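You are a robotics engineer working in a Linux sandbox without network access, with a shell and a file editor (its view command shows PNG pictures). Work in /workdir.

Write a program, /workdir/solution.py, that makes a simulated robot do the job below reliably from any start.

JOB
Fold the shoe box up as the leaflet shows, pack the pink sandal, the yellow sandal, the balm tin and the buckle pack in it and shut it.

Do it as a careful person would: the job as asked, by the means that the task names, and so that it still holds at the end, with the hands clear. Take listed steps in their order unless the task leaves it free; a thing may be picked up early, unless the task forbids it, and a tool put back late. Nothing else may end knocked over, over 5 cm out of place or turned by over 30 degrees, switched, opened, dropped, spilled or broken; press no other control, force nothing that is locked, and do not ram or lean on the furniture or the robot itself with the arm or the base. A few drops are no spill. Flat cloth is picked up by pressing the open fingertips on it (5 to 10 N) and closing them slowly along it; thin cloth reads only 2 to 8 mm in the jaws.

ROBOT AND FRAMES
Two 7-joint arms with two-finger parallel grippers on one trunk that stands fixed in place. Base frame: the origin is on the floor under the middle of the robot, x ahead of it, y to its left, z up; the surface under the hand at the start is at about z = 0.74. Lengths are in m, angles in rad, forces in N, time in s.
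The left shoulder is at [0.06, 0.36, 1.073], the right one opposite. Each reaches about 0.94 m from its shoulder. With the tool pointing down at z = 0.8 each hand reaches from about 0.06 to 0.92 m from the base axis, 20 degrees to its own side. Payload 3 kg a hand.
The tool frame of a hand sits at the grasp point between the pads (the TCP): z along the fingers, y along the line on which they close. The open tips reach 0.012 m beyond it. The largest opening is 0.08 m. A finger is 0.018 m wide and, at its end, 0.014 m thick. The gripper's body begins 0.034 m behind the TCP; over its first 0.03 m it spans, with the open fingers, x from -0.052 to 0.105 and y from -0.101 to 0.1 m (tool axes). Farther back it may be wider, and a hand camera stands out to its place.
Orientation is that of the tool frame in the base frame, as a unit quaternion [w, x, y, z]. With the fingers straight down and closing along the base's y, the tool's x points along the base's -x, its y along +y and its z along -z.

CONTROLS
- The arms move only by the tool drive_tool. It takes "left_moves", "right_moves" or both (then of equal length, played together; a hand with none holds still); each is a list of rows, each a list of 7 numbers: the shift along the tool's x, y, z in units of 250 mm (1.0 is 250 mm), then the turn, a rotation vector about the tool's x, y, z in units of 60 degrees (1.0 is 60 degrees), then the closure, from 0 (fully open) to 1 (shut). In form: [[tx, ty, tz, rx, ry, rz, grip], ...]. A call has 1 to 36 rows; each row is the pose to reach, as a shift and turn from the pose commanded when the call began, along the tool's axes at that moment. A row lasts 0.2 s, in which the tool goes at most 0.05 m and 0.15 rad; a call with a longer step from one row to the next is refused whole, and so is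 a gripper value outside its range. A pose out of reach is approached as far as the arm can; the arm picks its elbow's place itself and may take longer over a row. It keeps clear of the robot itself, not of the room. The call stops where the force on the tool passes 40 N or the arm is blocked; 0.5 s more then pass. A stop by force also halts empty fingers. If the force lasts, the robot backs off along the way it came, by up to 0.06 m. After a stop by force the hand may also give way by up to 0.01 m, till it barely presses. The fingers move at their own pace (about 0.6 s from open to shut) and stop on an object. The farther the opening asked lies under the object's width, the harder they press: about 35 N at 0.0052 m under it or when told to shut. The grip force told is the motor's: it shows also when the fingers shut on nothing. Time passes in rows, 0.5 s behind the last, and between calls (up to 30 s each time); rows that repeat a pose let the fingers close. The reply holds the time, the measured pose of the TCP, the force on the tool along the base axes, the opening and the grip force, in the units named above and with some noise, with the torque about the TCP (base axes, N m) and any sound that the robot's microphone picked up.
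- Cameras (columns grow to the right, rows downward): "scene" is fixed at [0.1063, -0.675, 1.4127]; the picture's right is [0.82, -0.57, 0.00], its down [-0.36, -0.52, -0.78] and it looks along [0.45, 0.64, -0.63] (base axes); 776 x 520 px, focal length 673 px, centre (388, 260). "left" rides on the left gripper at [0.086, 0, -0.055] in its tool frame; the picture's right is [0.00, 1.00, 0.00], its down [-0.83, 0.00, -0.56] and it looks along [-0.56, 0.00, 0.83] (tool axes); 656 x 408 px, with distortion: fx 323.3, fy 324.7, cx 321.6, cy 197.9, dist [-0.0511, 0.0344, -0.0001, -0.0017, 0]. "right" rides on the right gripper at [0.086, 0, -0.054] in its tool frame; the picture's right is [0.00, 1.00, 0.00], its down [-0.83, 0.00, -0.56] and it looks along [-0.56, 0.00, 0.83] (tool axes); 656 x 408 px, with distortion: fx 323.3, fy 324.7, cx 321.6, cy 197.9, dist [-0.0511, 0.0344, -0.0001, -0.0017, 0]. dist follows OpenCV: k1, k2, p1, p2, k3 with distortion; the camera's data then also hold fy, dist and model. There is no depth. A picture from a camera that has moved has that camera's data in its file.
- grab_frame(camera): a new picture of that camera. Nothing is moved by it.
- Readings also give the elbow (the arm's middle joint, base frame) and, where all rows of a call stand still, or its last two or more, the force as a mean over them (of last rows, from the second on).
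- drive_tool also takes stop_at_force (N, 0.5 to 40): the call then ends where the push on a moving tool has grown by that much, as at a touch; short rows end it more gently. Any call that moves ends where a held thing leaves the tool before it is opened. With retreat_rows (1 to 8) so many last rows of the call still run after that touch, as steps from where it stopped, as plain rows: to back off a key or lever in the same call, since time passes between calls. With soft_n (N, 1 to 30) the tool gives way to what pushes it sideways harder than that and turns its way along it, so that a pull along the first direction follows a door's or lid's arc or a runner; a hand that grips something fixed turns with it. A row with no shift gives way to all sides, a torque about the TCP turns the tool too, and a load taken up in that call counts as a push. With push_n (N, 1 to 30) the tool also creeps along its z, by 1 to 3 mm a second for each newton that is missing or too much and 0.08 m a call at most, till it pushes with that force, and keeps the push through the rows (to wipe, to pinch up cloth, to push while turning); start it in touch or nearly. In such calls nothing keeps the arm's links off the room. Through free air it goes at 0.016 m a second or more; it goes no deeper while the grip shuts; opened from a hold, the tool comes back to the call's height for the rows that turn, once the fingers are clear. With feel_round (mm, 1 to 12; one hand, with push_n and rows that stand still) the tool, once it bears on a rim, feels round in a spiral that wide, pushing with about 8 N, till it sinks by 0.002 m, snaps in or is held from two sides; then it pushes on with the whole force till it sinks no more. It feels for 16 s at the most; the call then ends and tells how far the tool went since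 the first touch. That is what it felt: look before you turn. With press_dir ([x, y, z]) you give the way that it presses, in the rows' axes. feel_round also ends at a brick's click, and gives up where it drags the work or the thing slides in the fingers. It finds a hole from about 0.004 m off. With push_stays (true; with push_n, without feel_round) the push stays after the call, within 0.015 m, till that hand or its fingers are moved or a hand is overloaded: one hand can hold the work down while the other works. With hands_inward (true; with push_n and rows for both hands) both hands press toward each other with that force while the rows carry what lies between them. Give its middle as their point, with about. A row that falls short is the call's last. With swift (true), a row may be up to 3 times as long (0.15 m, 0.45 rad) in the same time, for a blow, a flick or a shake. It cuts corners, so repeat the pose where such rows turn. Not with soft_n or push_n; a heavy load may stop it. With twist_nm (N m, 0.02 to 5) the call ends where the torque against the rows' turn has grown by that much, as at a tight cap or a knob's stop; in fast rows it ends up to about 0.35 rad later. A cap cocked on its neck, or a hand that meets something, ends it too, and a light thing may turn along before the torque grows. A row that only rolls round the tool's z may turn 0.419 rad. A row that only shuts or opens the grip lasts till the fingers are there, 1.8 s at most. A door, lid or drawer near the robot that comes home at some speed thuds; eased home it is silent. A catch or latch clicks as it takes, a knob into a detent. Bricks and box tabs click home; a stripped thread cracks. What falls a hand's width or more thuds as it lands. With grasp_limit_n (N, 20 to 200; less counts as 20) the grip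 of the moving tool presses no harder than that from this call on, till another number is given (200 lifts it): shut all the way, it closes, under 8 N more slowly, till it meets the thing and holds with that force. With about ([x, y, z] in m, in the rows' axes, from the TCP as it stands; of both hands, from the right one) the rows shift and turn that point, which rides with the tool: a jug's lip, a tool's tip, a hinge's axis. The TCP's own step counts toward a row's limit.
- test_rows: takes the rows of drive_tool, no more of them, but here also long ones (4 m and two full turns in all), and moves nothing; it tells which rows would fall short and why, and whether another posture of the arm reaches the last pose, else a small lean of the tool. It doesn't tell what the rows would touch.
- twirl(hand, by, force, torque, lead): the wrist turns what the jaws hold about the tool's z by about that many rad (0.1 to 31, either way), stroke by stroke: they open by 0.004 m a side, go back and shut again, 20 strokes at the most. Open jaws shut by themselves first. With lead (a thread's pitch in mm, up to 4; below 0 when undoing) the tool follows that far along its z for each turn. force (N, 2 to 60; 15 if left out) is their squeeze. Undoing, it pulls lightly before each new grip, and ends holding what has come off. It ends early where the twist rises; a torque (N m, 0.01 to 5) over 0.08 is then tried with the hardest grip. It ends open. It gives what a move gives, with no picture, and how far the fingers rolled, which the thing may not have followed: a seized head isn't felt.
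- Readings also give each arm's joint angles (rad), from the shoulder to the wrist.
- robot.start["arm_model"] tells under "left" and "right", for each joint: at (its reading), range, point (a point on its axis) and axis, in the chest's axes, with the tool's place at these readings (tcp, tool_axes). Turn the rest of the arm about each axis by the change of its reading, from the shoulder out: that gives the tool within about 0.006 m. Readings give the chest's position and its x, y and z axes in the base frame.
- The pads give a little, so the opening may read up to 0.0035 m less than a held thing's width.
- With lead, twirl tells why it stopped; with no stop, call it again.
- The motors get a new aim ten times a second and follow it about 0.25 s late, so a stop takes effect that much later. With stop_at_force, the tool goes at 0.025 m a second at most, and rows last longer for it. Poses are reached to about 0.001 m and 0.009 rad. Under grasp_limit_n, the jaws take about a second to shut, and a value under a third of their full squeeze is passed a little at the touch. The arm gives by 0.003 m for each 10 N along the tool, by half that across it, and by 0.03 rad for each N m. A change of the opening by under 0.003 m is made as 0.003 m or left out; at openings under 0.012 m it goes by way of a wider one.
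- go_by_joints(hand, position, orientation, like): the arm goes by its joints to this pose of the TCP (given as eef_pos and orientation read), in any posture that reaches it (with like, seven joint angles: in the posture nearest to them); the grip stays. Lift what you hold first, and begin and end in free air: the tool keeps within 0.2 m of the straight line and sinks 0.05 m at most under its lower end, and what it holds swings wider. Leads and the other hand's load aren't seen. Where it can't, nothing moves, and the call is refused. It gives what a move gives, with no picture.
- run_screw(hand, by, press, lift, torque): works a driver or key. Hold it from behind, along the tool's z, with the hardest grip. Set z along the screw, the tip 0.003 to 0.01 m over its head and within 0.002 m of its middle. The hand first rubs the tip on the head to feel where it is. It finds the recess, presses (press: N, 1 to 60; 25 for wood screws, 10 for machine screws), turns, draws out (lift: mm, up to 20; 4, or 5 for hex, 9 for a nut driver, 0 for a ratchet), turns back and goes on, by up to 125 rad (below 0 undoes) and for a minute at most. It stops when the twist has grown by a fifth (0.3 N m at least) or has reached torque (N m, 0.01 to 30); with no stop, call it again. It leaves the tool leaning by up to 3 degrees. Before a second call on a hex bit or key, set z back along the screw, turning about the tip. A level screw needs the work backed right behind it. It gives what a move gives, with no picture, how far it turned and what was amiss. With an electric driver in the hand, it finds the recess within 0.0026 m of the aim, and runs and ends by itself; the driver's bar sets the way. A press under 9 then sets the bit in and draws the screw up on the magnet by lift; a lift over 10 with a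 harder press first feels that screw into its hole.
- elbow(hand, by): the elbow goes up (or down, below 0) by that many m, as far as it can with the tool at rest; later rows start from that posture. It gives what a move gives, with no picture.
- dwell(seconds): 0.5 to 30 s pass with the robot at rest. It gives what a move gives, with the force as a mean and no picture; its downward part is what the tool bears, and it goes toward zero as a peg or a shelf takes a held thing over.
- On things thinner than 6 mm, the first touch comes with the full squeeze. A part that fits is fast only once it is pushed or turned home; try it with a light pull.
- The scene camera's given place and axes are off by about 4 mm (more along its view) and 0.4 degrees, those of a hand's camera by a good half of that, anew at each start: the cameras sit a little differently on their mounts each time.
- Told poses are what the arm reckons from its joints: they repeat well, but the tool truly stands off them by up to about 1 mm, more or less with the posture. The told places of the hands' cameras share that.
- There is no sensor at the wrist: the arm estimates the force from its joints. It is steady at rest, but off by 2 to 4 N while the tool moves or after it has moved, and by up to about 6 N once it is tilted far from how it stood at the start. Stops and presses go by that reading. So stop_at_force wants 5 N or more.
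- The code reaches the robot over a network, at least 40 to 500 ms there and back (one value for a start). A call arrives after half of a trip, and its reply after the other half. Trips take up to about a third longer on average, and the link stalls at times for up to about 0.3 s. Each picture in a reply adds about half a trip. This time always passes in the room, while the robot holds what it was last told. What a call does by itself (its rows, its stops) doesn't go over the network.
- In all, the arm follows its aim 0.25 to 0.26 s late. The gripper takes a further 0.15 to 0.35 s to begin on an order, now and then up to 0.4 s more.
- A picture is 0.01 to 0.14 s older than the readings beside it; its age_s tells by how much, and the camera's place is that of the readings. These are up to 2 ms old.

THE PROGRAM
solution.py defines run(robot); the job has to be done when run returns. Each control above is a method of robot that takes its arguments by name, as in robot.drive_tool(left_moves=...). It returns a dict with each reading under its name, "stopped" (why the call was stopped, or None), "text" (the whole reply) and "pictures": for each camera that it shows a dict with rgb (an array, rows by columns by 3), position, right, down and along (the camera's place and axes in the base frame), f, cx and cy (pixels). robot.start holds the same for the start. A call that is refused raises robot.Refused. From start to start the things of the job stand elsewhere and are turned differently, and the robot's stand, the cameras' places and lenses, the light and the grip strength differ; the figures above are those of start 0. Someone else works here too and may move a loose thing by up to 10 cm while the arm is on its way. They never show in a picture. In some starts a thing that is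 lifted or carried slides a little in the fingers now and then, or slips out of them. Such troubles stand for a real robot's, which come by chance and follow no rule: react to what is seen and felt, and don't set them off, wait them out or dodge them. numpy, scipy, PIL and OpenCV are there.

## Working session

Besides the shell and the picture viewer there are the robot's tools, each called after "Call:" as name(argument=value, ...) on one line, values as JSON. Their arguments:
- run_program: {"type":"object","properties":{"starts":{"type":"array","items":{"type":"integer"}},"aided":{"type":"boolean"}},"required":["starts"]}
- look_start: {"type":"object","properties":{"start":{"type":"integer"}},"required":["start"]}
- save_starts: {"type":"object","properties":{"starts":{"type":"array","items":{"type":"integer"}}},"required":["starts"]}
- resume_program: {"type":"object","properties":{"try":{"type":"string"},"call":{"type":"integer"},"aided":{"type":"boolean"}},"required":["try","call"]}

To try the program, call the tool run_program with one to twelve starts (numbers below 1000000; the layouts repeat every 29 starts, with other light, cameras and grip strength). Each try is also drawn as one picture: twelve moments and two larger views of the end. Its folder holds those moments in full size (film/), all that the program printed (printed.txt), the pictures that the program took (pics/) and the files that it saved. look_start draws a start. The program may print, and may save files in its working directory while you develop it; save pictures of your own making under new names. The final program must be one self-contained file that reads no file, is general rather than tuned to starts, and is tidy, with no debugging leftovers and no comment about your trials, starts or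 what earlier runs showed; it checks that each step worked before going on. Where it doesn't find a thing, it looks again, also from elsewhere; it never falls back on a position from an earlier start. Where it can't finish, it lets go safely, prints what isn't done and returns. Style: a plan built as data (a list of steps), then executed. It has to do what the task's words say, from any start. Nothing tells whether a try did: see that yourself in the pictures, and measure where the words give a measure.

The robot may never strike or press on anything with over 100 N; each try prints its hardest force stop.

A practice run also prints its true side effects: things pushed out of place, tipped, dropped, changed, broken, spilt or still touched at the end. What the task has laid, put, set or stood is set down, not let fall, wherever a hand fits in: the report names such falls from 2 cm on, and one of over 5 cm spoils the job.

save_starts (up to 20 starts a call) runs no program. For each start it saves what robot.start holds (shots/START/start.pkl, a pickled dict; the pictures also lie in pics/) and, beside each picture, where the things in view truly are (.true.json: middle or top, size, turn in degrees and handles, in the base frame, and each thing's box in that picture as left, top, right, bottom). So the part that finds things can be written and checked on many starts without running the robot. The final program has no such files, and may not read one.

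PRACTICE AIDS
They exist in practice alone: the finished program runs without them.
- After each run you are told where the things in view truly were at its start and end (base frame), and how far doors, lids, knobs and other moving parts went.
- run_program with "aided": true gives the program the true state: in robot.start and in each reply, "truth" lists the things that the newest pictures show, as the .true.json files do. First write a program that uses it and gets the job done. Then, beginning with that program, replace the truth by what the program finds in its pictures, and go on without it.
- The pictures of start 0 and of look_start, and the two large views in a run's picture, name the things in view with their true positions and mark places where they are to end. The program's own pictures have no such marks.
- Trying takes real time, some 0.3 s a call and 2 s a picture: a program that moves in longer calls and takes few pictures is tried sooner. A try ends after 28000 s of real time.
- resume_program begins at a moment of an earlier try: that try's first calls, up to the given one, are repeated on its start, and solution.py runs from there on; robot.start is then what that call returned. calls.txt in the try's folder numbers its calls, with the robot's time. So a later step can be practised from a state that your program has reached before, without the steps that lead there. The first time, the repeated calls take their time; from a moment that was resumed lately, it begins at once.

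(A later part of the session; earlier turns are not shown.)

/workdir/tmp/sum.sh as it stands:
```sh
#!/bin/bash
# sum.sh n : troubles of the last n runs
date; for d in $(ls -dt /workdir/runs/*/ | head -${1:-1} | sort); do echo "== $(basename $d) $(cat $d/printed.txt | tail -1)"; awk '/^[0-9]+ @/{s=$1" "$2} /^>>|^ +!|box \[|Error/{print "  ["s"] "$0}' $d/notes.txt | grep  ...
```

Call:
run_program(starts=[48,42,114,21], aided=true)

```text
start 48: the program ran to its end; ended at 1420 s after 660 calls; force stops 0; side effects: none; picture: runs/100_start48/film.png
truly, at the start (base frame, m): shoe box middle [0.601, 0.018, 0.741], turned -156.0 degrees; pink sandal middle [0.548, 0.383, 0.76], turned -4.0 degrees; shoe box inside top [0.602, 0.016, 0.743], turned -156.0 degrees; yellow sandal middle [0.642, -0.408, 0.76], turned 122.0 degrees; balm tin middle [0.532, 0.25, 0.75], turned -144.0 degrees; buckle pack middle [0.516, -0.287, 0.751], turned -79.0 degrees; shoe box right lid wing middle [0.575, -0.223, 0.741], turned to 0.0 degrees (shut 90.0, open 0.0); shoe box inner wall middle [0.536, 0.166, 0.741], turned to -0.0 degrees (shut 90.0, open 0.0); shoe box wall top middle [0.547, 0.141, 0.741], turned to -0.0 degrees (shut 90.0, open 0.0); shoe box right back ear middle [0.524, -0.132, 0.741], turned to 0.0 degrees (shut 90.0, open 0.0); shoe box front wall middle [0.558, 0.115, 0.741], turned to -0.0 degrees (shut 90.0, open 0.0); shoe box lid middle [0.685, -0.172, 0.741], turned to 0.0 degrees (shut 90.0, open 0.0); shoe box left front ear middle [0.677, 0.169, 0.741], turned to -0.0 degrees (shut 90.0, open 0.0); shoe box lid flap middle [0.723, -0.26, 0.741], turned to 0.0 degrees (shut 90.0, open 0.0); shoe box back wall middle [0.644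, -0.079, 0.741], turned to -0.0 degrees (shut 90.0, open 0.0); shoe box right front ear middle [0.438, 0.063, 0.741], turned to -0.0 degrees (shut 90.0, open 0.0)
truly, at the end (base frame, m): shoe box middle [0.65, 0.081, 0.741], turned -180.0 degrees; shoe box wall top middle [0.649, 0.16, 0.791], turned to 89.3 degrees (shut 90.0, open 0.0); shoe box front wall middle [0.649, 0.163, 0.766], turned to 89.4 degrees (shut 90.0, open 0.0); shoe box inner wall middle [0.65, 0.156, 0.767], turned to 89.9 degrees (shut 90.0, open 0.0); shoe box lid flap middle [0.65, 0.151, 0.765], turned to 85.2 degrees (shut 90.0, open 0.0); shoe box lid middle [0.65, 0.074, 0.788], turned to 94.5 degrees (shut 90.0, open 0.0); shoe box right lid wing middle [0.55, 0.076, 0.769], turned to 96.4 degrees (shut 90.0, open 0.0); shoe box left lid wing middle [0.749, 0.077, 0.769], turned to 97.9 degrees (shut 90.0, open 0.0); shoe box right side middle [0.544, 0.081, 0.766], turned to 91.4 degrees (shut 90.0, open 0.0); shoe box left side middle [0.756, 0.082, 0.766], turned to 90.3 degrees (shut 90.0, open 0.0); shoe box back wall middle [0.65, -0.002, 0.766], turned to 87.6 degrees (shut 90.0, open 0.0); box leaflet middle [0.976, -0.125, 0.873], turned -106.0 degrees
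truly, parts that move: shoe box right lid wing turns from 90 (shut) to 0 (open) degrees: 0 at the start, 0 to 161.8 on the way, 96.4 at the end; shoe box inner wall turns from 90 (shut) to 0 (open) degrees: -0 at the start, -0 to 108.9 on the way, 89.9 at the end; shoe box wall top turns from 90 (shut) to 0 (open) degrees: -0 at the start, -0.1 to 98 on the way, 89.3 at the end; shoe box right back ear turns from 90 (shut) to 0 (open) degrees: 0 at the start, -64 to 151.3 on the way, 89.5 at the end; shoe box front wall turns from 90 (shut) to 0 (open) degrees: -0 at the start, -0 to 90.5 on the way, 89.4 at the end; shoe box lid turns from 90 (shut) to 0 (open) degrees: 0 at the start, -0.4 to 94.5 on the way, 94.5 at the end; shoe box left front ear turns from 90 (shut) to 0 (open) degrees: -0 at the start, -31.2 to 142.1 on the way, 89.6 at the end; shoe box lid flap turns from 90 (shut) to 0 (open) degrees: 0 at the start, 0 to 104 on the way, 85.2 at the end
END in step 27, 1 troubles, 1720s real

start 42: the program ran to its end; ended at 1336 s after 617 calls; force stops 0; side effects: none; picture: runs/100_start42/film.png
truly, at the start (base frame, m): shoe box middle [0.667, 0.134, 0.741], turned 167.0 degrees; pink sandal middle [0.505, 0.386, 0.76], turned -158.0 degrees; shoe box inside top [0.666, 0.132, 0.743], turned 167.0 degrees; yellow sandal middle [0.644, -0.375, 0.76], turned -31.0 degrees; balm tin middle [0.67, 0.388, 0.75], turned 43.0 degrees; buckle pack middle [0.773, -0.283, 0.751], turned 179.0 degrees; shoe box lid flap middle [0.6, -0.163, 0.741], turned to 0.0 degrees (shut 90.0, open 0.0); shoe box left lid wing middle [0.738, -0.098, 0.741], turned to 0.0 degrees (shut 90.0, open 0.0); shoe box lid middle [0.621, -0.068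, 0.741], turned to 0.0 degrees (shut 90.0, open 0.0); shoe box right front ear middle [0.563, 0.267, 0.741], turned to -0.0 degrees (shut 90.0, open 0.0); shoe box inner wall middle [0.702, 0.291, 0.741], turned to -0.0 degrees (shut 90.0, open 0.0); shoe box wall top middle [0.696, 0.265, 0.741], turned to -0.0 degrees (shut 90.0, open 0.0); shoe box front wall middle [0.69, 0.237, 0.741], turned to -0.0 degrees (shut 90.0, open 0.0); shoe box right side middle [0.539, 0.163, 0.741], turned to 0.0 degrees (shut 90.0, open 0.0); shoe box right lid wing middle [0.502, -0.045, 0.741], turned to 0.0 degrees (shut 90.0, open 0.0); shoe box left front ear middle [0.818, 0.21, 0.741], turned to -0.0 degrees (shut 90.0, open 0.0)
truly, at the end (base frame, m): shoe box middle [0.641, 0.07, 0.741], turned 179.0 degrees; shoe box wall top middle [0.643, 0.148, 0.791], turned to 88.8 degrees (shut 90.0, open 0.0); shoe box front wall middle [0.643, 0.152, 0.766], turned to 89.4 degrees (shut 90.0, open 0.0); shoe box inner wall middle [0.643, 0.144, 0.767], turned to 90.3 degrees (shut 90.0, open 0.0); shoe box lid flap middle [0.643, 0.14, 0.764], turned to 84.8 degrees (shut 90.0, open 0.0); shoe box lid middle [0.641, 0.063, 0.787], turned to 94.9 degrees (shut 90.0, open 0.0); shoe box left lid wing middle [0.741, 0.063, 0.768], turned to 97.6 degrees (shut 90.0, open 0.0); shoe box right lid wing middle [0.542, 0.067, 0.768], turned to 96.7 degrees (shut 90.0, open 0.0); shoe box right side middle [0.536, 0.072, 0.766], turned to 91.5 degrees (shut 90.0, open 0.0); shoe box left side middle [0.748, 0.068, 0.766], turned to 89.8 degrees (shut 90.0, open 0.0); shoe box back wall middle [0.64, -0.013, 0.766], turned to 87.6 degrees (shut 90.0, open 0.0); box leaflet middle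 [0.98, -0.059, 0.873], turned -87.0 degrees
truly, parts that move: shoe box lid flap turns from 90 (shut) to 0 (open) degrees: 0 at the start, 0 to 107.9 on the way, 84.8 at the end; shoe box left lid wing turns from 90 (shut) to 0 (open) degrees: 0 at the start, 0 to 164.3 on the way, 97.6 at the end; shoe box lid turns from 90 (shut) to 0 (open) degrees: 0 at the start, -0.4 to 94.9 on the way, 94.9 at the end; shoe box right front ear turns from 90 (shut) to 0 (open) degrees: -0 at the start, -67.1 to 146 on the way, 89.6 at the end; shoe box inner wall turns from 90 (shut) to 0 (open) degrees: -0 at the start, -0 to 112.6 on the way, 90.3 at the end; shoe box wall top turns from 90 (shut) to 0 (open) degrees: -0 at the start, -0.1 to 98 on the way, 88.8 at the end; shoe box front wall turns from 90 (shut) to 0 (open) degrees: -0 at the start, -0 to 90.5 on the way, 89.4 at the end; shoe box right side turns from 90 (shut) to 0 (open) degrees: 0 at the start, 0 to 158.9 on the way, 91.5 at the end
END in step 27, 0 troubles, 1697s real

start 114: the program ran to its end; ended at 1372 s after 603 calls; force stops 1, the hardest at 40 N; side effects: none; picture: runs/100_start114/film.png
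truly, at the start (base frame, m): shoe box middle [0.646, 0.015, 0.741], turned 143.0 degrees; pink sandal middle [0.52, 0.363, 0.76], turned 106.0 degrees; shoe box inside top [0.645, 0.013, 0.743], turned 143.0 degrees; yellow sandal middle [0.549, -0.391, 0.76], turned -172.0 degrees; balm tin middle [0.659, 0.323, 0.75], turned -150.0 degrees; buckle pack middle [0.847, -0.217, 0.751], turned 47.0 degrees; shoe box lid middle [0.521, -0.151, 0.741], turned to -0.0 degrees (shut 90.0, open 0.0); shoe box lid flap middle [0.463, -0.228, 0.741], turned to 0.0 degrees (shut 90.0, open 0.0); shoe box left lid wing middle [0.616, -0.226, 0.741], turned to 0.0 degrees (shut 90.0, open 0.0); shoe box back wall middle [0.582, -0.07, 0.741], turned to -0.0 degrees (shut 90.0, open 0.0); shoe box right lid wing middle [0.423, -0.081, 0.741], turned to 0.0 degrees (shut 90.0, open 0.0); shoe box left back ear middle [0.687, -0.149, 0.741], turned to 0.0 degrees (shut 90.0, open 0.0); shoe box right back ear middle [0.478, 0.009, 0.741], turned to 0.0 degrees (shut 90.0, open 0.0); shoe box left side middle [0.751, -0.065, 0.741], turned to 0.0 degrees (shut 90.0, open 0.0); shoe box right side middle [0.542, 0.094, 0.741], turned to 0.0 degrees (shut 90.0, open 0.0); shoe box right front ear middle [0.606, 0.179, 0.741], turned to -0.0 degrees (shut 90.0, open 0.0)
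truly, at the end (base frame, m): shoe box middle [0.73, 0.203, 0.741], turned -156.0 degrees; pink sandal middle [0.773, 0.218, 0.763], turned 115.0 degrees; shoe box inside top [0.73, 0.201, 0.743], turned -156.0 degrees; yellow sandal middle [0.712, 0.294, 0.825], turned 118.0 degrees; balm tin middle [0.68, 0.422, 0.75], turned -165.0 degrees; buckle pack middle [0.589, 0.421, 0.751], turned -15.0 degrees; shoe box lid flap middle [0.815, 0.011, 0.914], turned to 48.9 degrees (shut 90.0, open 0.0); shoe box wall top middle [0.698, 0.275, 0.791], turned to 90.2 degrees (shut 90.0, open 0.0); shoe box lid middle [0.797, 0.051, 0.834], turned to 9.0 degrees (shut 90.0, open 0.0); shoe box right lid wing middle [0.701, 0.023, 0.848], turned to 97.5 degrees (shut 90.0, open 0.0); shoe box front wall middle [0.697, 0.278, 0.766], turned to 89.4 degrees (shut 90.0, open 0.0); shoe box inner wall middle [0.7, 0.271, 0.766], turned to 89.0 degrees (shut 90.0, open 0.0); shoe box right front ear middle [0.628, 0.244, 0.765], turned to 89.6 degrees (shut 90.0, open 0.0); shoe box left lid wing middle [0.883, 0.103, 0.848], turned to 98.3 degrees (shut 90.0, open 0.0); shoe box right side middle [0.633, 0.16, 0.766], turned to 91.5 degrees (shut 90.0, open 0.0); shoe box left side middle [0.827, 0.246, 0.766], turned to 89.9 degrees (shut 90.0, open 0.0)
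truly, parts that move: shoe box lid turns from 90 (shut) to 0 (open) degrees: -0 at the start, -0.3 to 23.6 on the way, 9 at the end; shoe box lid flap turns from 90 (shut) to 0 (open) degrees: 0 at the start, 0 to 89.3 on the way, 48.9 at the end; shoe box left lid wing turns from 90 (shut) to 0 (open) degrees: 0 at the start, 0 to 164.6 on the way, 98.3 at the end; shoe box back wall turns from 90 (shut) to 0 (open) degrees: -0 at the start, -7.3 to 43.3 on the way, 42.3 at the end; shoe box right lid wing turns from 90 (shut) to 0 (open) degrees: 0 at the start, 0 to 163.2 on the way, 97.5 at the end; shoe box left back ear turns from 90 (shut) to 0 (open) degrees: 0 at the start, -44.9 to 151.6 on the way, 88.8 at the end; shoe box right back ear turns from 90 (shut) to 0 (open) degrees: 0 at the start, -66.3 to 151.1 on the way, 89.1 at the end; shoe box left side turns from 90 (shut) to 0 (open) degrees: 0 at the start, 0 to 152.5 on the way, 89.9 at the end
FAILED in step 23, 12 troubles, 1751s real

start 21: the program ran to its end; ended at 1682 s after 835 calls; force stops 3, the hardest at 40 N; side effects: none; picture: runs/100_start21/film.png
truly, at the start (base frame, m): shoe box middle [0.343, 0.026, 0.741], turned -176.0 degrees; pink sandal middle [0.406, 0.333, 0.76], turned 70.0 degrees; shoe box inside top [0.343, 0.024, 0.743], turned -176.0 degrees; yellow sandal middle [0.489, -0.4, 0.76], turned 79.0 degrees; balm tin middle [0.612, 0.285, 0.75], turned -44.0 degrees; buckle pack middle [0.389, -0.369, 0.751], turned 1.0 degrees; shoe box left lid wing middle [0.478, -0.176, 0.741], turned to 0.0 degrees (shut 90.0, open 0.0); shoe box left back ear middle [0.481, -0.07, 0.741], turned to 0.0 degrees (shut 90.0, open 0.0); box leaflet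 middle [0.683, -0.011, 0.873], turned -101.0 degrees; shoe box lid flap middle [0.364, -0.277, 0.741], turned to 0.0 degrees (shut 90.0, open 0.0); shoe box lid middle [0.357, -0.181, 0.741], turned to 0.0 degrees (shut 90.0, open 0.0); shoe box left front ear middle [0.467, 0.142, 0.741], turned to -0.0 degrees (shut 90.0, open 0.0); shoe box back wall middle [0.351, -0.08, 0.741], turned to -0.0 degrees (shut 90.0, open 0.0); shoe box left side middle [0.474, 0.035, 0.741], turned to 0.0 degrees (shut 90.0, open 0.0); shoe box right lid wing middle [0.237, -0.192, 0.741], turned to 0.0 degrees (shut 90.0, open 0.0); guide pin middle [0.517, -0.565, 0.782], turned -90.0 degrees
truly, at the end (base frame, m): shoe box wall top middle [0.389, 0.185, 0.791], turned to 89.5 degrees (shut 90.0, open 0.0); shoe box front wall middle [0.389, 0.188, 0.766], turned to 89.4 degrees (shut 90.0, open 0.0); shoe box inner wall middle [0.388, 0.181, 0.767], turned to 89.7 degrees (shut 90.0, open 0.0); shoe box lid flap middle [0.388, 0.177, 0.765], turned to 85.2 degrees (shut 90.0, open 0.0); shoe box lid middle [0.381, 0.1, 0.788], turned to 94.5 degrees (shut 90.0, open 0.0); shoe box left lid wing middle [0.479, 0.093, 0.769], turned to 99.6 degrees (shut 90.0, open 0.0); shoe box right lid wing middle [0.282, 0.112, 0.769], turned to 99.3 degrees (shut 90.0, open 0.0); shoe box left side middle [0.487, 0.097, 0.766], turned to 91.4 degrees (shut 90.0, open 0.0); shoe box right side middle [0.276, 0.117, 0.766], turned to 91.5 degrees (shut 90.0, open 0.0); shoe box back wall middle [0.373, 0.025, 0.766], turned to 87.6 degrees (shut 90.0, open 0.0); box leaflet middle [0.719, -0.004, 0.873], turned -107.0 degrees
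truly, parts that move: shoe box left lid wing turns from 90 (shut) to 0 (open) degrees: 0 at the start, 0 to 167.6 on the way, 99.6 at the end; shoe box left back ear turns from 90 (shut) to 0 (open) degrees: 0 at the start, -54.5 to 152.3 on the way, 89.5 at the end; shoe box lid flap turns from 90 (shut) to 0 (open) degrees: 0 at the start, 0 to 111.6 on the way, 85.2 at the end; shoe box lid turns from 90 (shut) to 0 (open) degrees: 0 at the start, -0.4 to 94.5 on the way, 94.5 at the end; shoe box left front ear turns from 90 (shut) to 0 (open) degrees: -0 at the start, -54.1 to 141 on the way, 89.6 at the end; shoe box back wall turns from 90 (shut) to 0 (open) degrees: -0 at the start, -5.2 to 90.6 on the way, 87.6 at the end; shoe box left side turns from 90 (shut) to 0 (open) degrees: 0 at the start, 0 to 155.2 on the way, 91.4 at the end; shoe box right lid wing turns from 90 (shut) to 0 (open) degrees: 0 at the start, 0 to 167.1 on the way, 99.3 at the end
END in step 27, 5 troubles, 1918s real
```

```bash
cd /workdir && tmp/sum.sh 4 170 30; awk '/^22 @/{p=1} p' runs/100_start114/notes.txt | cut -c1-200 | head -40
```

```text
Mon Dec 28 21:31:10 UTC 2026
== 100_start114 FAILED in step 23, 12 troubles, 1751s real
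  [0 @0]    box [645.7  13.9 -37.1] work [632.  80.   2.] edge 448 margin 12
  [7 @186]    196 peek34 leaned RF[-5.3 -5.8 21. ] at [ -0.7  -0.  199.7] F[1.8 0.1 0.3] g79.8 box [0.2 1. ] tilt 0 fs=83.4 ns=94.3 ffe=None nfe=None
  [8 @203]    213 peek37 leaned RF[-6.2 -4.6 21.5] at [  0.7  -0.7 201.2] F[2.  0.3 0.2] g79.8 box [1.  1.7] tilt 0 fs=85.7 ns=81.7 ffe=83.8 nfe=None
  [12 @275]    ! 301 lock_tabs:1328 stopped in row 2 (left hand): the held thing left the tool; the commanded pose is now the measured one
  [12 @275]    312 peek49 home RF[-0.6 -1.7 21.1] at [ 0.3 78.9 18.4] F[-1.5  1.6 10.4] g10.6 box [1.  1.3] tilt 0 fw=90.4 wt=84.0 iw=95.1
  [12 @275]    314 peek50 home RF[ 0.3 -1.3 20.6] at [ 0.3 78.7 17.6] F[-5.3  2.5 20.8] g10.6 box [1.  1.3] tilt 0 fw=90.5 wt=89.2 iw=90.0
  [12 @275]    316 peek51 home RF[ 0.7 -1.7 22.1] at [ 0.4 78.7 17.6] F[-8.1  3.5 27.5] g10.6 box [1.  1.3] tilt 0 fw=90.5 wt=89.6 iw=89.6
  [12 @275]    318 peek52 home RF[ 1.  -1.6 22.1] at [ 0.5 78.6 17.5] F[-9.1  3.9 29.5] g10.6 box [1.  1.3] tilt 0 fw=90.5 wt=89.7 iw=89.5
  [18 @423] >> prise up the flap: the flap stays flat
  [21 @523]    528 peek74 home RF[0.2 0.1 0.3] at [-0.2 77.6 18.5] F[ 1.9 -0.2  2.2] g23.9 box [0.2 0.8] tilt 0 fw=89.4 wt=85.3 iw=93.8
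  [21 @523]    530 peek75 home RF[0.2 0.1 0.3] at [-0.  76.9 18.2] F[-1.9  1.1 10.8] g23.9 box [0.2 0.8] tilt 0 fw=90.1 wt=85.3 iw=93.8
  [21 @523]    532 peek76 home RF[0.1 0.2 0.3] at [ 0.1 76.5 17.7] F[-5.2  1.1 22.2] g23.9 box [0.2 0.8] tilt 0 fw=90.5 wt=89.2 iw=90.0
  [21 @523]    534 peek77 home RF[0.2 0.2 0.3] at [ 0.2 76.4 17.7] F[-7.9  2.7 29. ] g23.9 box [0.2 0.8] tilt 0 fw=90.5 wt=89.5 iw=89.7
  [23 @559]    ! 569 set_down:1650 stopped in row 20 (left hand): the force on the tool passed its limit at 40 N (the readings are from after the stop); the commanded pos
  [23 @559] >> pack the yellow sandal: stopped in row 20 (left hand): the force on the tool passed its limit at 40 N (the readings are from after the stop); the commanded
  [23 @559]    ! 570 withdraw:953 stopped in row 13 (left hand): the held thing left the tool; the commanded pose is now the measured one
  [23 @559] >> pack the yellow sandal: the yellow sandal is not found
  [23 @559]    ! 595 withdraw:964 right hand out of reach, approached as far as the arm can: row 14 (row 14: the arm is stretched; short by 0.019 m and 0.122 rad)
  [23 @559] >> taking the hands away: a pose is out of reach
  [23 @559]    ! 596 lies_at:1733 right hand out of reach, approached as far as the arm can: row 1 (row 1: the arm is stretched; short by 0.012 m and 0.07 rad)
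  [23 @559] >> pack the yellow sandal: a pose is out of reach
  [23 @559]    ! 597 withdraw:964 right hand out of reach, approached as far as the arm can: row 1 (row 1: the arm is stretched; short by 0.013 m and 0.087 rad)
  [23 @559] >> taking the hands away: a pose is out of reach
  [23 @559]    ! 598 lies_at:1733 right hand out of reach, approached as far as the arm can: row 1 (row 1: the arm is stretched; short by 0.013 m and 0.07 rad)
  [23 @559] >> pack the yellow sandal: a pose is out of reach
  [23 @559]    ! 599 withdraw:964 right hand out of reach, approached as far as the arm can: row 1 (row 1: the arm is stretched; short by 0.012 m and 0.07 rad)
  [23 @559] >> taking the hands away: a pose is out of reach
  [23 @559]    ! 600 lies_at:1733 right hand out of reach, approached as far as the arm can: row 1 (row 1: the arm is stretched; short by 0.012 m and 0.07 rad)
  [23 @559] >> pack the yellow sandal: a pose is out of reach
  [23 @559]    ! 601 withdraw:964 right hand out of reach, approached as far as the arm can: row 1 (row 1: the arm is stretched; short by 0.012 m and 0.07 rad)
== 100_start21 END in step 27, 5 troubles, 1918s real
  [0 @0]    box [342.6  26.2   4. ] work [370.  56.  -2.] edge 198 margin 4
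  [1 @10] >> gather the things out of the way: the yellow sandal is not in the jaws
  [1 @10]    ! 55 set_down:1650 stopped in row 18 (left hand): the force on the tool passed its limit at 40 N (the readings are from after the stop); the commanded pose i
  [1 @10] >> gather the things out of the way: stopped in row 18 (left hand): the force on the tool passed its limit at 40 N (the readings are from after the stop); the c
  [1 @10]    ! 70 set_down:1650 stopped in row 21 (left hand): the force on the tool passed its limit at 40 N (the readings are from after the stop); the commanded pose i
  [1 @10] >> gather the things out of the way: stopped in row 21 (left hand): the force on the tool passed its limit at 40 N (the readings are from after the stop); the c
  [4 @161]    ! 187 prise:1166 stopped in row 13 (right hand): the force on the tool passed its limit at 40 N (the readings are from after the stop); the commanded pose i
  [4 @161] >> prise up the far side: the far side stays flat
  [7 @282]    292 peek47 leaned RF[-0.4 -1.8 23.3] at [  0.3   0.3 200.4] F[ 0.7 -0.3  1. ] g80.0 box [ 0.5 -0. ] tilt 0 fs=80.5 ns=95.8 ffe=None nfe=None
  [8 @299]    309 peek50 leaned RF[-0.2 -3.9 21.8] at [  0.1  -0.1 200.6] F[ 0.4  0.9 -0.8] g80.0 box [ 0.5 -1. ] tilt 0 fs=85.9 ns=84.1 ffe=81.9 nfe=None
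  [12 @373]    415 peek62 home RF[ 0.6  3.2 22.7] at [ 1.1 78.4 18.5] F[-0.8 -0.6 10.5] g10.6 box [0.2 0.6] tilt 0 fw=89.5 wt=81.5 iw=97.5
  [12 @373]    417 peek63 home RF[ 1.   3.2 22.5] at [ 1.4 78.1 17.7] F[-4.5 -0.  21.8] g11.0 box [0.2 0.6] tilt 0 fw=89.4 wt=90.0 iw=89.2
  [12 @373]    419 peek64 home RF[ 1.2  3.3 22.2] at [ 1.4 78.  17.6] F[-6.3  1.4 31.6] g11.0 box [0.2 0.6] tilt 0 fw=89.5 wt=90.5 iw=88.7
  [12 @373]    421 peek65 home RF[ 1.1  3.4 22.2] at [ 1.5 78.  17.6] F[-6.2  1.5 31.3] g11.0 box [0.2 0.6] tilt 0 fw=89.5 wt=90.5 iw=88.7
  [21 @659]    664 peek99 home RF[0.7 0.3 0.7] at [ 0.1 78.  18.2] F[-0.4  2.1  8.8] g23.9 box [0.2 1.3] tilt 0 fw=89.8 wt=85.8 iw=93.3
  [21 @659]    666 peek100 home RF[0.5 0.6 0.6] at [ 0.4 77.3 17.8] F[-1.9  1.2 24.7] g23.9 box [0.2 1.3] tilt 0 fw=90.5 wt=89.3 iw=89.9
  [21 @659]    668 peek101 home RF[0.7 0.3 0.7] at [ 0.5 77.3 17.7] F[-2.7  2.  31.7] g23.9 box [0.2 1.3] tilt 0 fw=90.5 wt=89.6 iw=89.5
  [21 @659]    670 peek102 home RF[0.7 0.1 0.7] at [ 0.5 77.3 17.7] F[-2.7  2.  31.7] g23.9 box [0.2 1.3] tilt 0 fw=90.5 wt=89.6 iw=89.5
  [27 @767]    776 peek128 pushed RF[-0.9  0.1  1.5] at [ 0.3 96.6 42.6] F[ 1.2 -0.5 -0.5] g61.6 box [-2.3 -0.5] tilt 0 bw=86.8 lid=16.6 fla=50.8 nw=99.8 fw=100.0
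  [27 @767]    778 peek129 astride RF[-1.4 -3.3  2.4] at [ 0.5 97.9 42.7] F[ 0.7  2.1 -0.6] g61.6 box [-2.5  1.5] tilt 0 bw=90.6 lid=41.5 fla=None nw=None fw=100.0
  [27 @767]    781 peek130 rest 29.9 RF[-0.9 -1.7  4.9] at [  0.3 154.4 144.9] F[ 0.7  0.2 -0.8] g61.6 box [-3.2  8.4] tilt 0 bw=90.5 lid=54.9 fla=50.7 nw=99.7 fw=100.0
  [27 @767]    783 peek131 rest 28.1 RF[-1.6 -0.5  2.3] at [  0.5  91.7 119.1] F[0.6 1.9 1.6] g61.4 box [-3.1  7.4] tilt 0 bw=89.9 lid=60.6 fla=65.5 nw=None fw=100.0
  [27 @767]    785 peek132 rest 28.6 RF[-2.9 -2.3  2.2] at [  0.8  83.2 103.4] F[2.7 3.8 1.5] g61.6 box [-2.3 -0.5] tilt 0 bw=87.7 lid=67.2 fla=78.5 nw=None fw=None
  [27 @767]    787 peek133 rest 29.2 RF[-2.2 -5.1  1.7] at [  0.7  74.2 100.9] F[0.5 4.9 1.2] g61.6 box [-2.3 -0.5] tilt 0 bw=86.3 lid=66.8 fla=100.1 nw=None fw=None
  [27 @767]    789 peek134 rest 24.4 RF[-3.9 -4.2  4. ] at [ 0.6 75.8 92.7] F[ 1.4  4.6 -0.1] g61.6 box [-2.3 -0.5] tilt 0 bw=87.5 lid=69.2 fla=103.2 nw=None fw=None
  [27 @767]    791 peek135 rest 19.6 RF[-1.8 -3.8  4.4] at [ 0.7 77.4 82.3] F[0.9 4.1 0.9] g61.6 box [-2.3 -0.5] tilt 0 bw=88.4 lid=72.8 fla=105.7 nw=None fw=None
  [27 @767]    793 peek136 rest 15.0 RF[-2.1 -3.5  4.8] at [ 0.9 78.1 78. ] F[ 0.8  5.5 -0.4] g61.6 box [-2.3 -0.5] tilt 0 bw=88.5 lid=77.0 fla=106.2 nw=None fw=None
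  [27 @767]    ! 794 shut_lid:1513 left hand out of reach, approached as far as the arm can: row 2 (row 2: the arm would meet the other arm; short by 0.004 m and 0.07 rad
  [27 @767] >> shut the lid: a pose is out of reach
  [27 @767]    806 peek138 pushed RF[-1.2 -0.4  1.2] at [-0.5 96.9 42.8] F[ 1.2  0.  -0.4] g59.9 box [ 0.7 -0.6] tilt 0 bw=86.7 lid=84.3 fla=91.6 nw=None fw=None
== 100_start42 END in step 27, 0 troubles, 1697s real
  [0 @0]    box [666.5 134.1 -12.6] work [632.  72.   0.] edge 448 margin 14
  [7 @184]    194 peek34 leaned RF[-4.3 -4.7 21.5] at [  0.8  -0.1 200.4] F[ 2.8  0.4 -4.8] g79.5 box [-0.2 -0.2] tilt 0 fs=82.7 ns=94.2 ffe=None nfe=None
  [8 @201]    211 peek37 leaned RF[-2.5 -5.2 21. ] at [  0.2  -0.2 200.4] F[ 3.3 -1.  -2.7] g79.5 box [ 0.9 -0.4] tilt 0 fs=84.6 ns=82.6 ffe=82.6 nfe=None
  [12 @268]    ! 294 lock_tabs:1328 stopped in row 2 (left hand): the held thing left the tool; the commanded pose is now the measured one
  [12 @268]    305 peek49 home RF[ 0.8 -0.2 20.7] at [ 0.5 79.  19. ] F[-0.5  0.3  6.9] g10.5 box [0.8 0.3] tilt 0 fw=89.5 wt=80.3 iw=98.7
  [12 @268]    307 peek50 home RF[ 1.7 -1.9 22.3] at [ 0.6 79.1 18.8] F[-4.8  1.7 15.5] g10.5 box [0.8 0.3] tilt 0 fw=89.5 wt=84.3 iw=94.8
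  [12 @268]    309 peek51 home RF[ 2.6 -1.6 21.8] at [ 0.9 78.8 18.2] F[-9.1  3.  25. ] g10.8 box [0.8 0.3] tilt 0 fw=89.5 wt=89.7 iw=89.5
  [12 @268]    311 peek52 home RF[ 2.9 -1.5 21.4] at [ 1.  78.7 18.1] F[-11.    3.7  29.2] g10.8 box [0.8 0.3] tilt 0 fw=89.5 wt=90.0 iw=89.2
  [21 @476]    481 peek71 home RF[1.7 1.7 1.5] at [ 1.8 79.  18.7] F[1.1 3.8 0.9] g24.0 box [ 0.3 -1.1] tilt 0 fw=89.5 wt=85.0 iw=94.2
  [21 @476]    483 peek72 home RF[1.7 1.6 1.5] at [ 2.2 78.5 18.6] F[-0.6  4.  11.9] g24.0 box [ 0.3 -1.1] tilt 0 fw=90.1 wt=85.0 iw=94.1
  [21 @476]    485 peek73 home RF[1.8 1.6 1.6] at [ 2.2 77.8 18.1] F[-5.   4.7 21. ] g24.0 box [ 0.3 -1.1] tilt 0 fw=90.5 wt=88.7 iw=90.4
  [21 @476]    487 peek74 home RF[1.8 1.6 1.6] at [ 2.3 77.7 18.1] F[-7.3  6.  27.7] g24.0 box [ 0.3 -1.1] tilt 0 fw=90.5 wt=89.0 iw=90.1
  [27 @582]    588 peek100 pushed RF[1.9 0.6 2.3] at [ 0.5 96.8 42.5] F[ 2.4  0.1 -2.8] g58.8 box [ 0.2 -0.3] tilt 0 bw=86.9 lid=16.9 fla=52.0 nw=97.0 fw=98.1
  [27 @582]    590 peek101 astride RF[ 2.2 -2.9  2.1] at [ 0.8 99.  42.7] F[ 2.5  3.4 -3.1] g58.8 box [0.2 2.7] tilt 0 bw=90.6 lid=43.1 fla=None nw=None fw=98.1
  [27 @582]    593 peek102 rest 27.5 RF[0.9 0.8 4.6] at [ -0.2 154.3 144.5] F[ 3.1  3.1 -4.2] g58.8 box [-0.9  8.7] tilt 0 bw=90.5 lid=57.1 fla=51.8 nw=97.0 fw=98.1
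  [27 @582]    595 peek103 rest 26.4 RF[1.5 1.4 2. ] at [  0.5  93.7 112.9] F[ 0.8  3.8 -0.4] g58.8 box [-0.9  4.7] tilt 0 bw=89.9 lid=63.5 fla=62.6 nw=None fw=None
  [27 @582]    597 peek104 rest 26.8 RF[ 1.2 -1.8  2.2] at [ 0.6 85.1 99.1] F[ 2.1  4.9 -0.3] g58.8 box [-0.8  0.7] tilt 0 bw=86.7 lid=70.2 fla=78.6 nw=None fw=None
  [27 @582]    599 peek105 rest 27.2 RF[ 1.3 -3.7  2. ] at [ 0.2 75.4 96.3] F[ 1.8  6.3 -0.8] g58.8 box [-0.8  0.7] tilt 0 bw=84.9 lid=69.8 fla=100.6 nw=None fw=None
  [27 @582]    601 peek106 rest 22.8 RF[ 2.1 -2.7  1.9] at [ 0.2 77.  87.2] F[ 2.   5.2 -2.4] g58.8 box [0.2 0.7] tilt 0 bw=86.4 lid=72.0 fla=105.1 nw=None fw=None
  [27 @582]    603 peek107 rest 18.7 RF[-0.2 -2.4  4.8] at [ 0.2 77.6 80.2] F[ 2.1  5.1 -2.3] g58.8 box [0.2 0.7] tilt 0 bw=87.5 lid=74.6 fla=107.9 nw=None fw=None
  [27 @582]    605 peek108 rest 14.0 RF[ 1.3 -4.7  4. ] at [ 0.4 79.7 76.8] F[ 1.8  4.9 -1.2] g58.8 box [0.2 0.7] tilt 0 bw=86.6 lid=80.0 fla=103.1 nw=None fw=None
  [27 @582]    607 peek109 rest 8.5 RF[ 1.2 -4.6  4.8] at [ 0.5 81.6 72.5] F[ 2.9  8.  -0.5] g58.8 box [ 0.2 -0.3] tilt 0 bw=86.8 lid=85.2 fla=95.4 nw=None fw=None
  [27 @582]    609 peek110 rest 8.1 RF[ 1.6 -1.5  4.1] at [  0.4 152.4 108.6] F[ 2.2  1.8 -2.5] g58.8 box [-0.8  2.7] tilt 0 bw=86.8 lid=85.2 fla=91.4 nw=96.9 fw=97.8
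  [27 @582]    612 peek111 rest -2.7 RF[ 0.2 -1.1  4.6] at [  0.3 152.1 108.7] F[ 2.1  1.8 -2.4] g58.8 box [-0.8  2.7] tilt 0 bw=87.8 lid=94.7 fla=85.1 nw=96.7 fw=97.6
== 100_start48 END in step 27, 1 troubles, 1720s real
  [0 @0]    box [601.9  17.9  23.9] work [654.  80.   0.] edge 450 margin 18
  [7 @184]    194 peek34 leaned RF[-3.6 -4.8 22.9] at [  0.9   0.6 200.3] F[ 0.5 -1.5 -0.6] g80.1 box [-0.5  0.7] tilt 0 fs=81.9 ns=93.5 ffe=None nfe=None
  [8 @201]    211 peek37 leaned RF[-5.9 -4.5 22.7] at [  0.3   0.5 200.7] F[-0.1  0.1 -0.6] g80.1 box [-0.7  0.6] tilt 0 fs=83.6 ns=84.4 ffe=82.3 nfe=None
  [12 @273]    ! 299 lock_tabs:1328 stopped in row 2 (left hand): the held thing left the tool; the commanded pose is now the measured one
  [12 @273]    310 peek49 home RF[ 0.6 -2.9 21.6] at [ 0.5 79.6 18.5] F[-2.4  0.9  6.8] g10.1 box [-0.7  1.2] tilt 0 fw=89.5 wt=81.9 iw=97.5
  [12 @273]    312 peek50 home RF[ 1.9 -2.4 21. ] at [ 0.8 79.5 18.1] F[-8.7  2.4 17.6] g10.3 box [-0.7  1.2] tilt 0 fw=89.5 wt=85.0 iw=94.3
  [12 @273]    314 peek51 home RF[ 2.7 -2.2 20.2] at [ 1.3 79.2 17.9] F[-12.    3.4  24.4] g10.6 box [-0.7  1.2] tilt 0 fw=89.5 wt=89.5 iw=89.7
  [12 @273]    316 peek52 home RF[ 1.5 -4.3 22.6] at [ 1.4 79.2 17.9] F[-11.7   2.8  28. ] g10.3 box [-0.7  1.2] tilt 0 fw=89.5 wt=89.9 iw=89.3
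  [21 @491]    496 peek74 home RF[ 0.6 -0.5 -1.7] at [ 1.6 79.4 18. ] F[-0.1  0.4  3.1] g24.0 box [0.1 0.6] tilt 0 fw=89.5 wt=86.4 iw=92.8
  [21 @491]    498 peek75 home RF[ 1.2  0.3 -1.9] at [ 2.  78.4 18. ] F[-4.   0.5 12.8] g24.0 box [0.1 0.6] tilt 0 fw=90.5 wt=87.2 iw=91.9
  [21 @491]    500 peek76 home RF[ 1.1  0.2 -1.9] at [ 2.1 78.3 17.8] F[-6.2  1.4 23.5] g24.0 box [0.1 0.6] tilt 0 fw=90.5 wt=89.1 iw=90.0
  [21 @491]    502 peek77 home RF[ 1.1  0.3 -1.8] at [ 2.2 78.2 17.7] F[-7.7  1.9 27.9] g24.0 box [0.1 0.6] tilt 0 fw=90.5 wt=89.4 iw=89.8
  [25 @572]    ! 583 set_down:1650 stopped in row 4 (left hand): the held thing left the tool; the commanded pose is now the measured one
  [25 @572] >> pack the balm tin: the balm tin has slipped out of the jaws
  [27 @625]    631 peek109 pushed RF[0.5 1.  0.7] at [ 0.5 97.2 42.1] F[-0.4 -1.6  0. ] g59.8 box [-0.5 -0.2] tilt 0 bw=86.3 lid=16.4 fla=50.9 nw=96.6 fw=98.4
  [27 @625]    633 peek110 astride RF[ 2.1 -4.7 -0.7] at [ 0.4 99.1 41.8] F[-0.2  2.8 -0.5] g59.8 box [0.6 2.8] tilt 0 bw=90.6 lid=41.2 fla=None nw=None fw=98.4
  [27 @625]    636 peek111 rest 29.8 RF[ 0.1 -0.5  3. ] at [  1.2 154.2 143.7] F[ 0.8 -0.3  0.9] g59.8 box [-0.4  7.8] tilt 0 bw=90.5 lid=54.9 fla=50.8 nw=96.6 fw=98.4
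  [27 @625]    638 peek112 rest 28.2 RF[1.3 0.6 0.1] at [  0.6  92.2 118.1] F[-1.9  1.   1.6] g60.1 box [0.6 6.8] tilt 0 bw=90.0 lid=60.9 fla=64.9 nw=None fw=None
  [27 @625]    640 peek113 rest 28.5 RF[ 0.3 -2.   0.1] at [  0.9  83.9 102.8] F[0.1 2.8 2.4] g59.8 box [ 0.5 -0.2] tilt 0 bw=86.9 lid=68.5 fla=77.3 nw=None fw=None
  [27 @625]    642 peek114 rest 29.3 RF[ 0.8 -3.7 -0.2] at [ 0.5 74.3 99.1] F[-1.1  4.5  1.7] g59.8 box [ 0.5 -0.2] tilt 0 bw=85.2 lid=67.7 fla=100.5 nw=None fw=None
  [27 @625]    644 peek115 rest 25.2 RF[ 2.3 -3.  -0.6] at [ 0.7 76.7 91.4] F[-0.4  2.7  1.3] g59.8 box [ 0.5 -0.2] tilt 0 bw=86.2 lid=70.3 fla=101.2 nw=None fw=None
  [27 @625]    646 peek116 rest 20.0 RF[ 2.  -3.6  0.7] at [ 0.5 77.3 81.8] F[0.  3.7 0.4] g59.8 box [ 0.5 -0.2] tilt 0 bw=86.5 lid=74.6 fla=104.0 nw=None fw=None
  [27 @625]    648 peek117 rest 15.6 RF[ 2.2 -2.4 -1. ] at [ 1.2 79.  77. ] F[-1.   4.9  0.5] g59.8 box [ 0.5 -0.2] tilt 0 bw=86.7 lid=78.6 fla=101.8 nw=None fw=None
  [27 @625]    650 peek118 rest 10.1 RF[ 1.1 -6.5  1.9] at [ 0.4 81.1 72.8] F[-0.6  6.  -0.4] g59.8 box [ 0.5 -0.2] tilt 0 bw=86.6 lid=84.0 fla=93.4 nw=None fw=None
  [27 @625]    652 peek119 rest 9.6 RF[ 3.3 -3.7  1.7] at [  1.2 152.3 107.5] F[-0.4  0.3 -1.2] g59.8 box [0.5 1.8] tilt 0 bw=86.7 lid=84.0 fla=91.7 nw=96.6 fw=98.3
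  [27 @625]    655 peek120 rest -1.9 RF[1.4 0.6 1.6] at [  1.1 152.5 107.6] F[-0.8  0.2 -0.6] g59.8 box [0.5 1.8] tilt 0 bw=87.6 lid=94.5 fla=85.2 nw=96.4 fw=97.9
22 @536 1240s pack the pink sandal
   539 look78 d[ 0.2 -0.1] 0.0 err [ 0.  -0.9] 0.5 lid=-5(10)
   559 peek82 over pink sandal pink[45. -4.]
23 @559 1288s pack the yellow sandal
   561 look83 d[0.5 0.4] -0.0 err [-0.5 -0.5] 0.5 lid=-6(10)
   ! 569 set_down:1650 stopped in row 20 (left hand): the force on the tool passed its limit at 40 N (the readings are from after the stop); the commanded pose is now the me
>> pack the yellow sandal: stopped in row 20 (left hand): the force on the tool passed its limit at 40 N (the readings are from after the stop); the commanded pose is now the measured one
   ! 570 withdraw:953 stopped in row 13 (left hand): the held thing left the tool; the commanded pose is now the measured one
   578 look87 d[ 84.  122.7] 23.3 err [-0.5  0.2] -0.1 bw=44(42) lid=5
>> pack the yellow sandal: the yellow sandal is not found
   ! 595 withdraw:964 right hand out of reach, approached as far as the arm can: row 14 (row 14: the arm is stretched; short by 0.019 m and 0.122 rad)
>> taking the hands away: a pose is out of reach
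   ! 596 lies_at:1733 right hand out of reach, approached as far as the arm can: row 1 (row 1: the arm is stretched; short by 0.012 m and 0.07 rad)
>> pack the yellow sandal: a pose is out of reach
   ! 597 withdraw:964 right hand out of reach, approached as far as the arm can: row 1 (row 1: the arm is stretched; short by 0.013 m and 0.087 rad)
>> taking the hands away: a pose is out of reach
   ! 598 lies_at:1733 right hand out of reach, approached as far as the arm can: row 1 (row 1: the arm is stretched; short by 0.013 m and 0.07 rad)
>> pack the yellow sandal: a pose is out of reach
   ! 599 withdraw:964 right hand out of reach, approached as far as the arm can: row 1 (row 1: the arm is stretched; short by 0.012 m and 0.07 rad)
>> taking the hands away: a pose is out of reach
   ! 600 lies_at:1733 right hand out of reach, approached as far as the arm can: row 1 (row 1: the arm is stretched; short by 0.012 m and 0.07 rad)
>> pack the yellow sandal: a pose is out of reach
   ! 601 withdraw:964 right hand out of reach, approached as far as the arm can: row 1 (row 1: the arm is stretched; short by 0.012 m and 0.07 rad)
>> taking the hands away: a pose is out of reach
   ! 602 lies_at:1733 right hand out of reach, approached as far as the arm can: row 1 (row 1: the arm is stretched; short by 0.012 m and 0.07 rad)
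>> pack the yellow sandal: a pose is out of reach
   ! 603 withdraw:964 right hand out of reach, approached as far as the arm can: row 1 (row 1: the arm is stretched; short by 0.012 m and 0.07 rad)
>> taking the hands away: a pose is out of reach
FAILED
```

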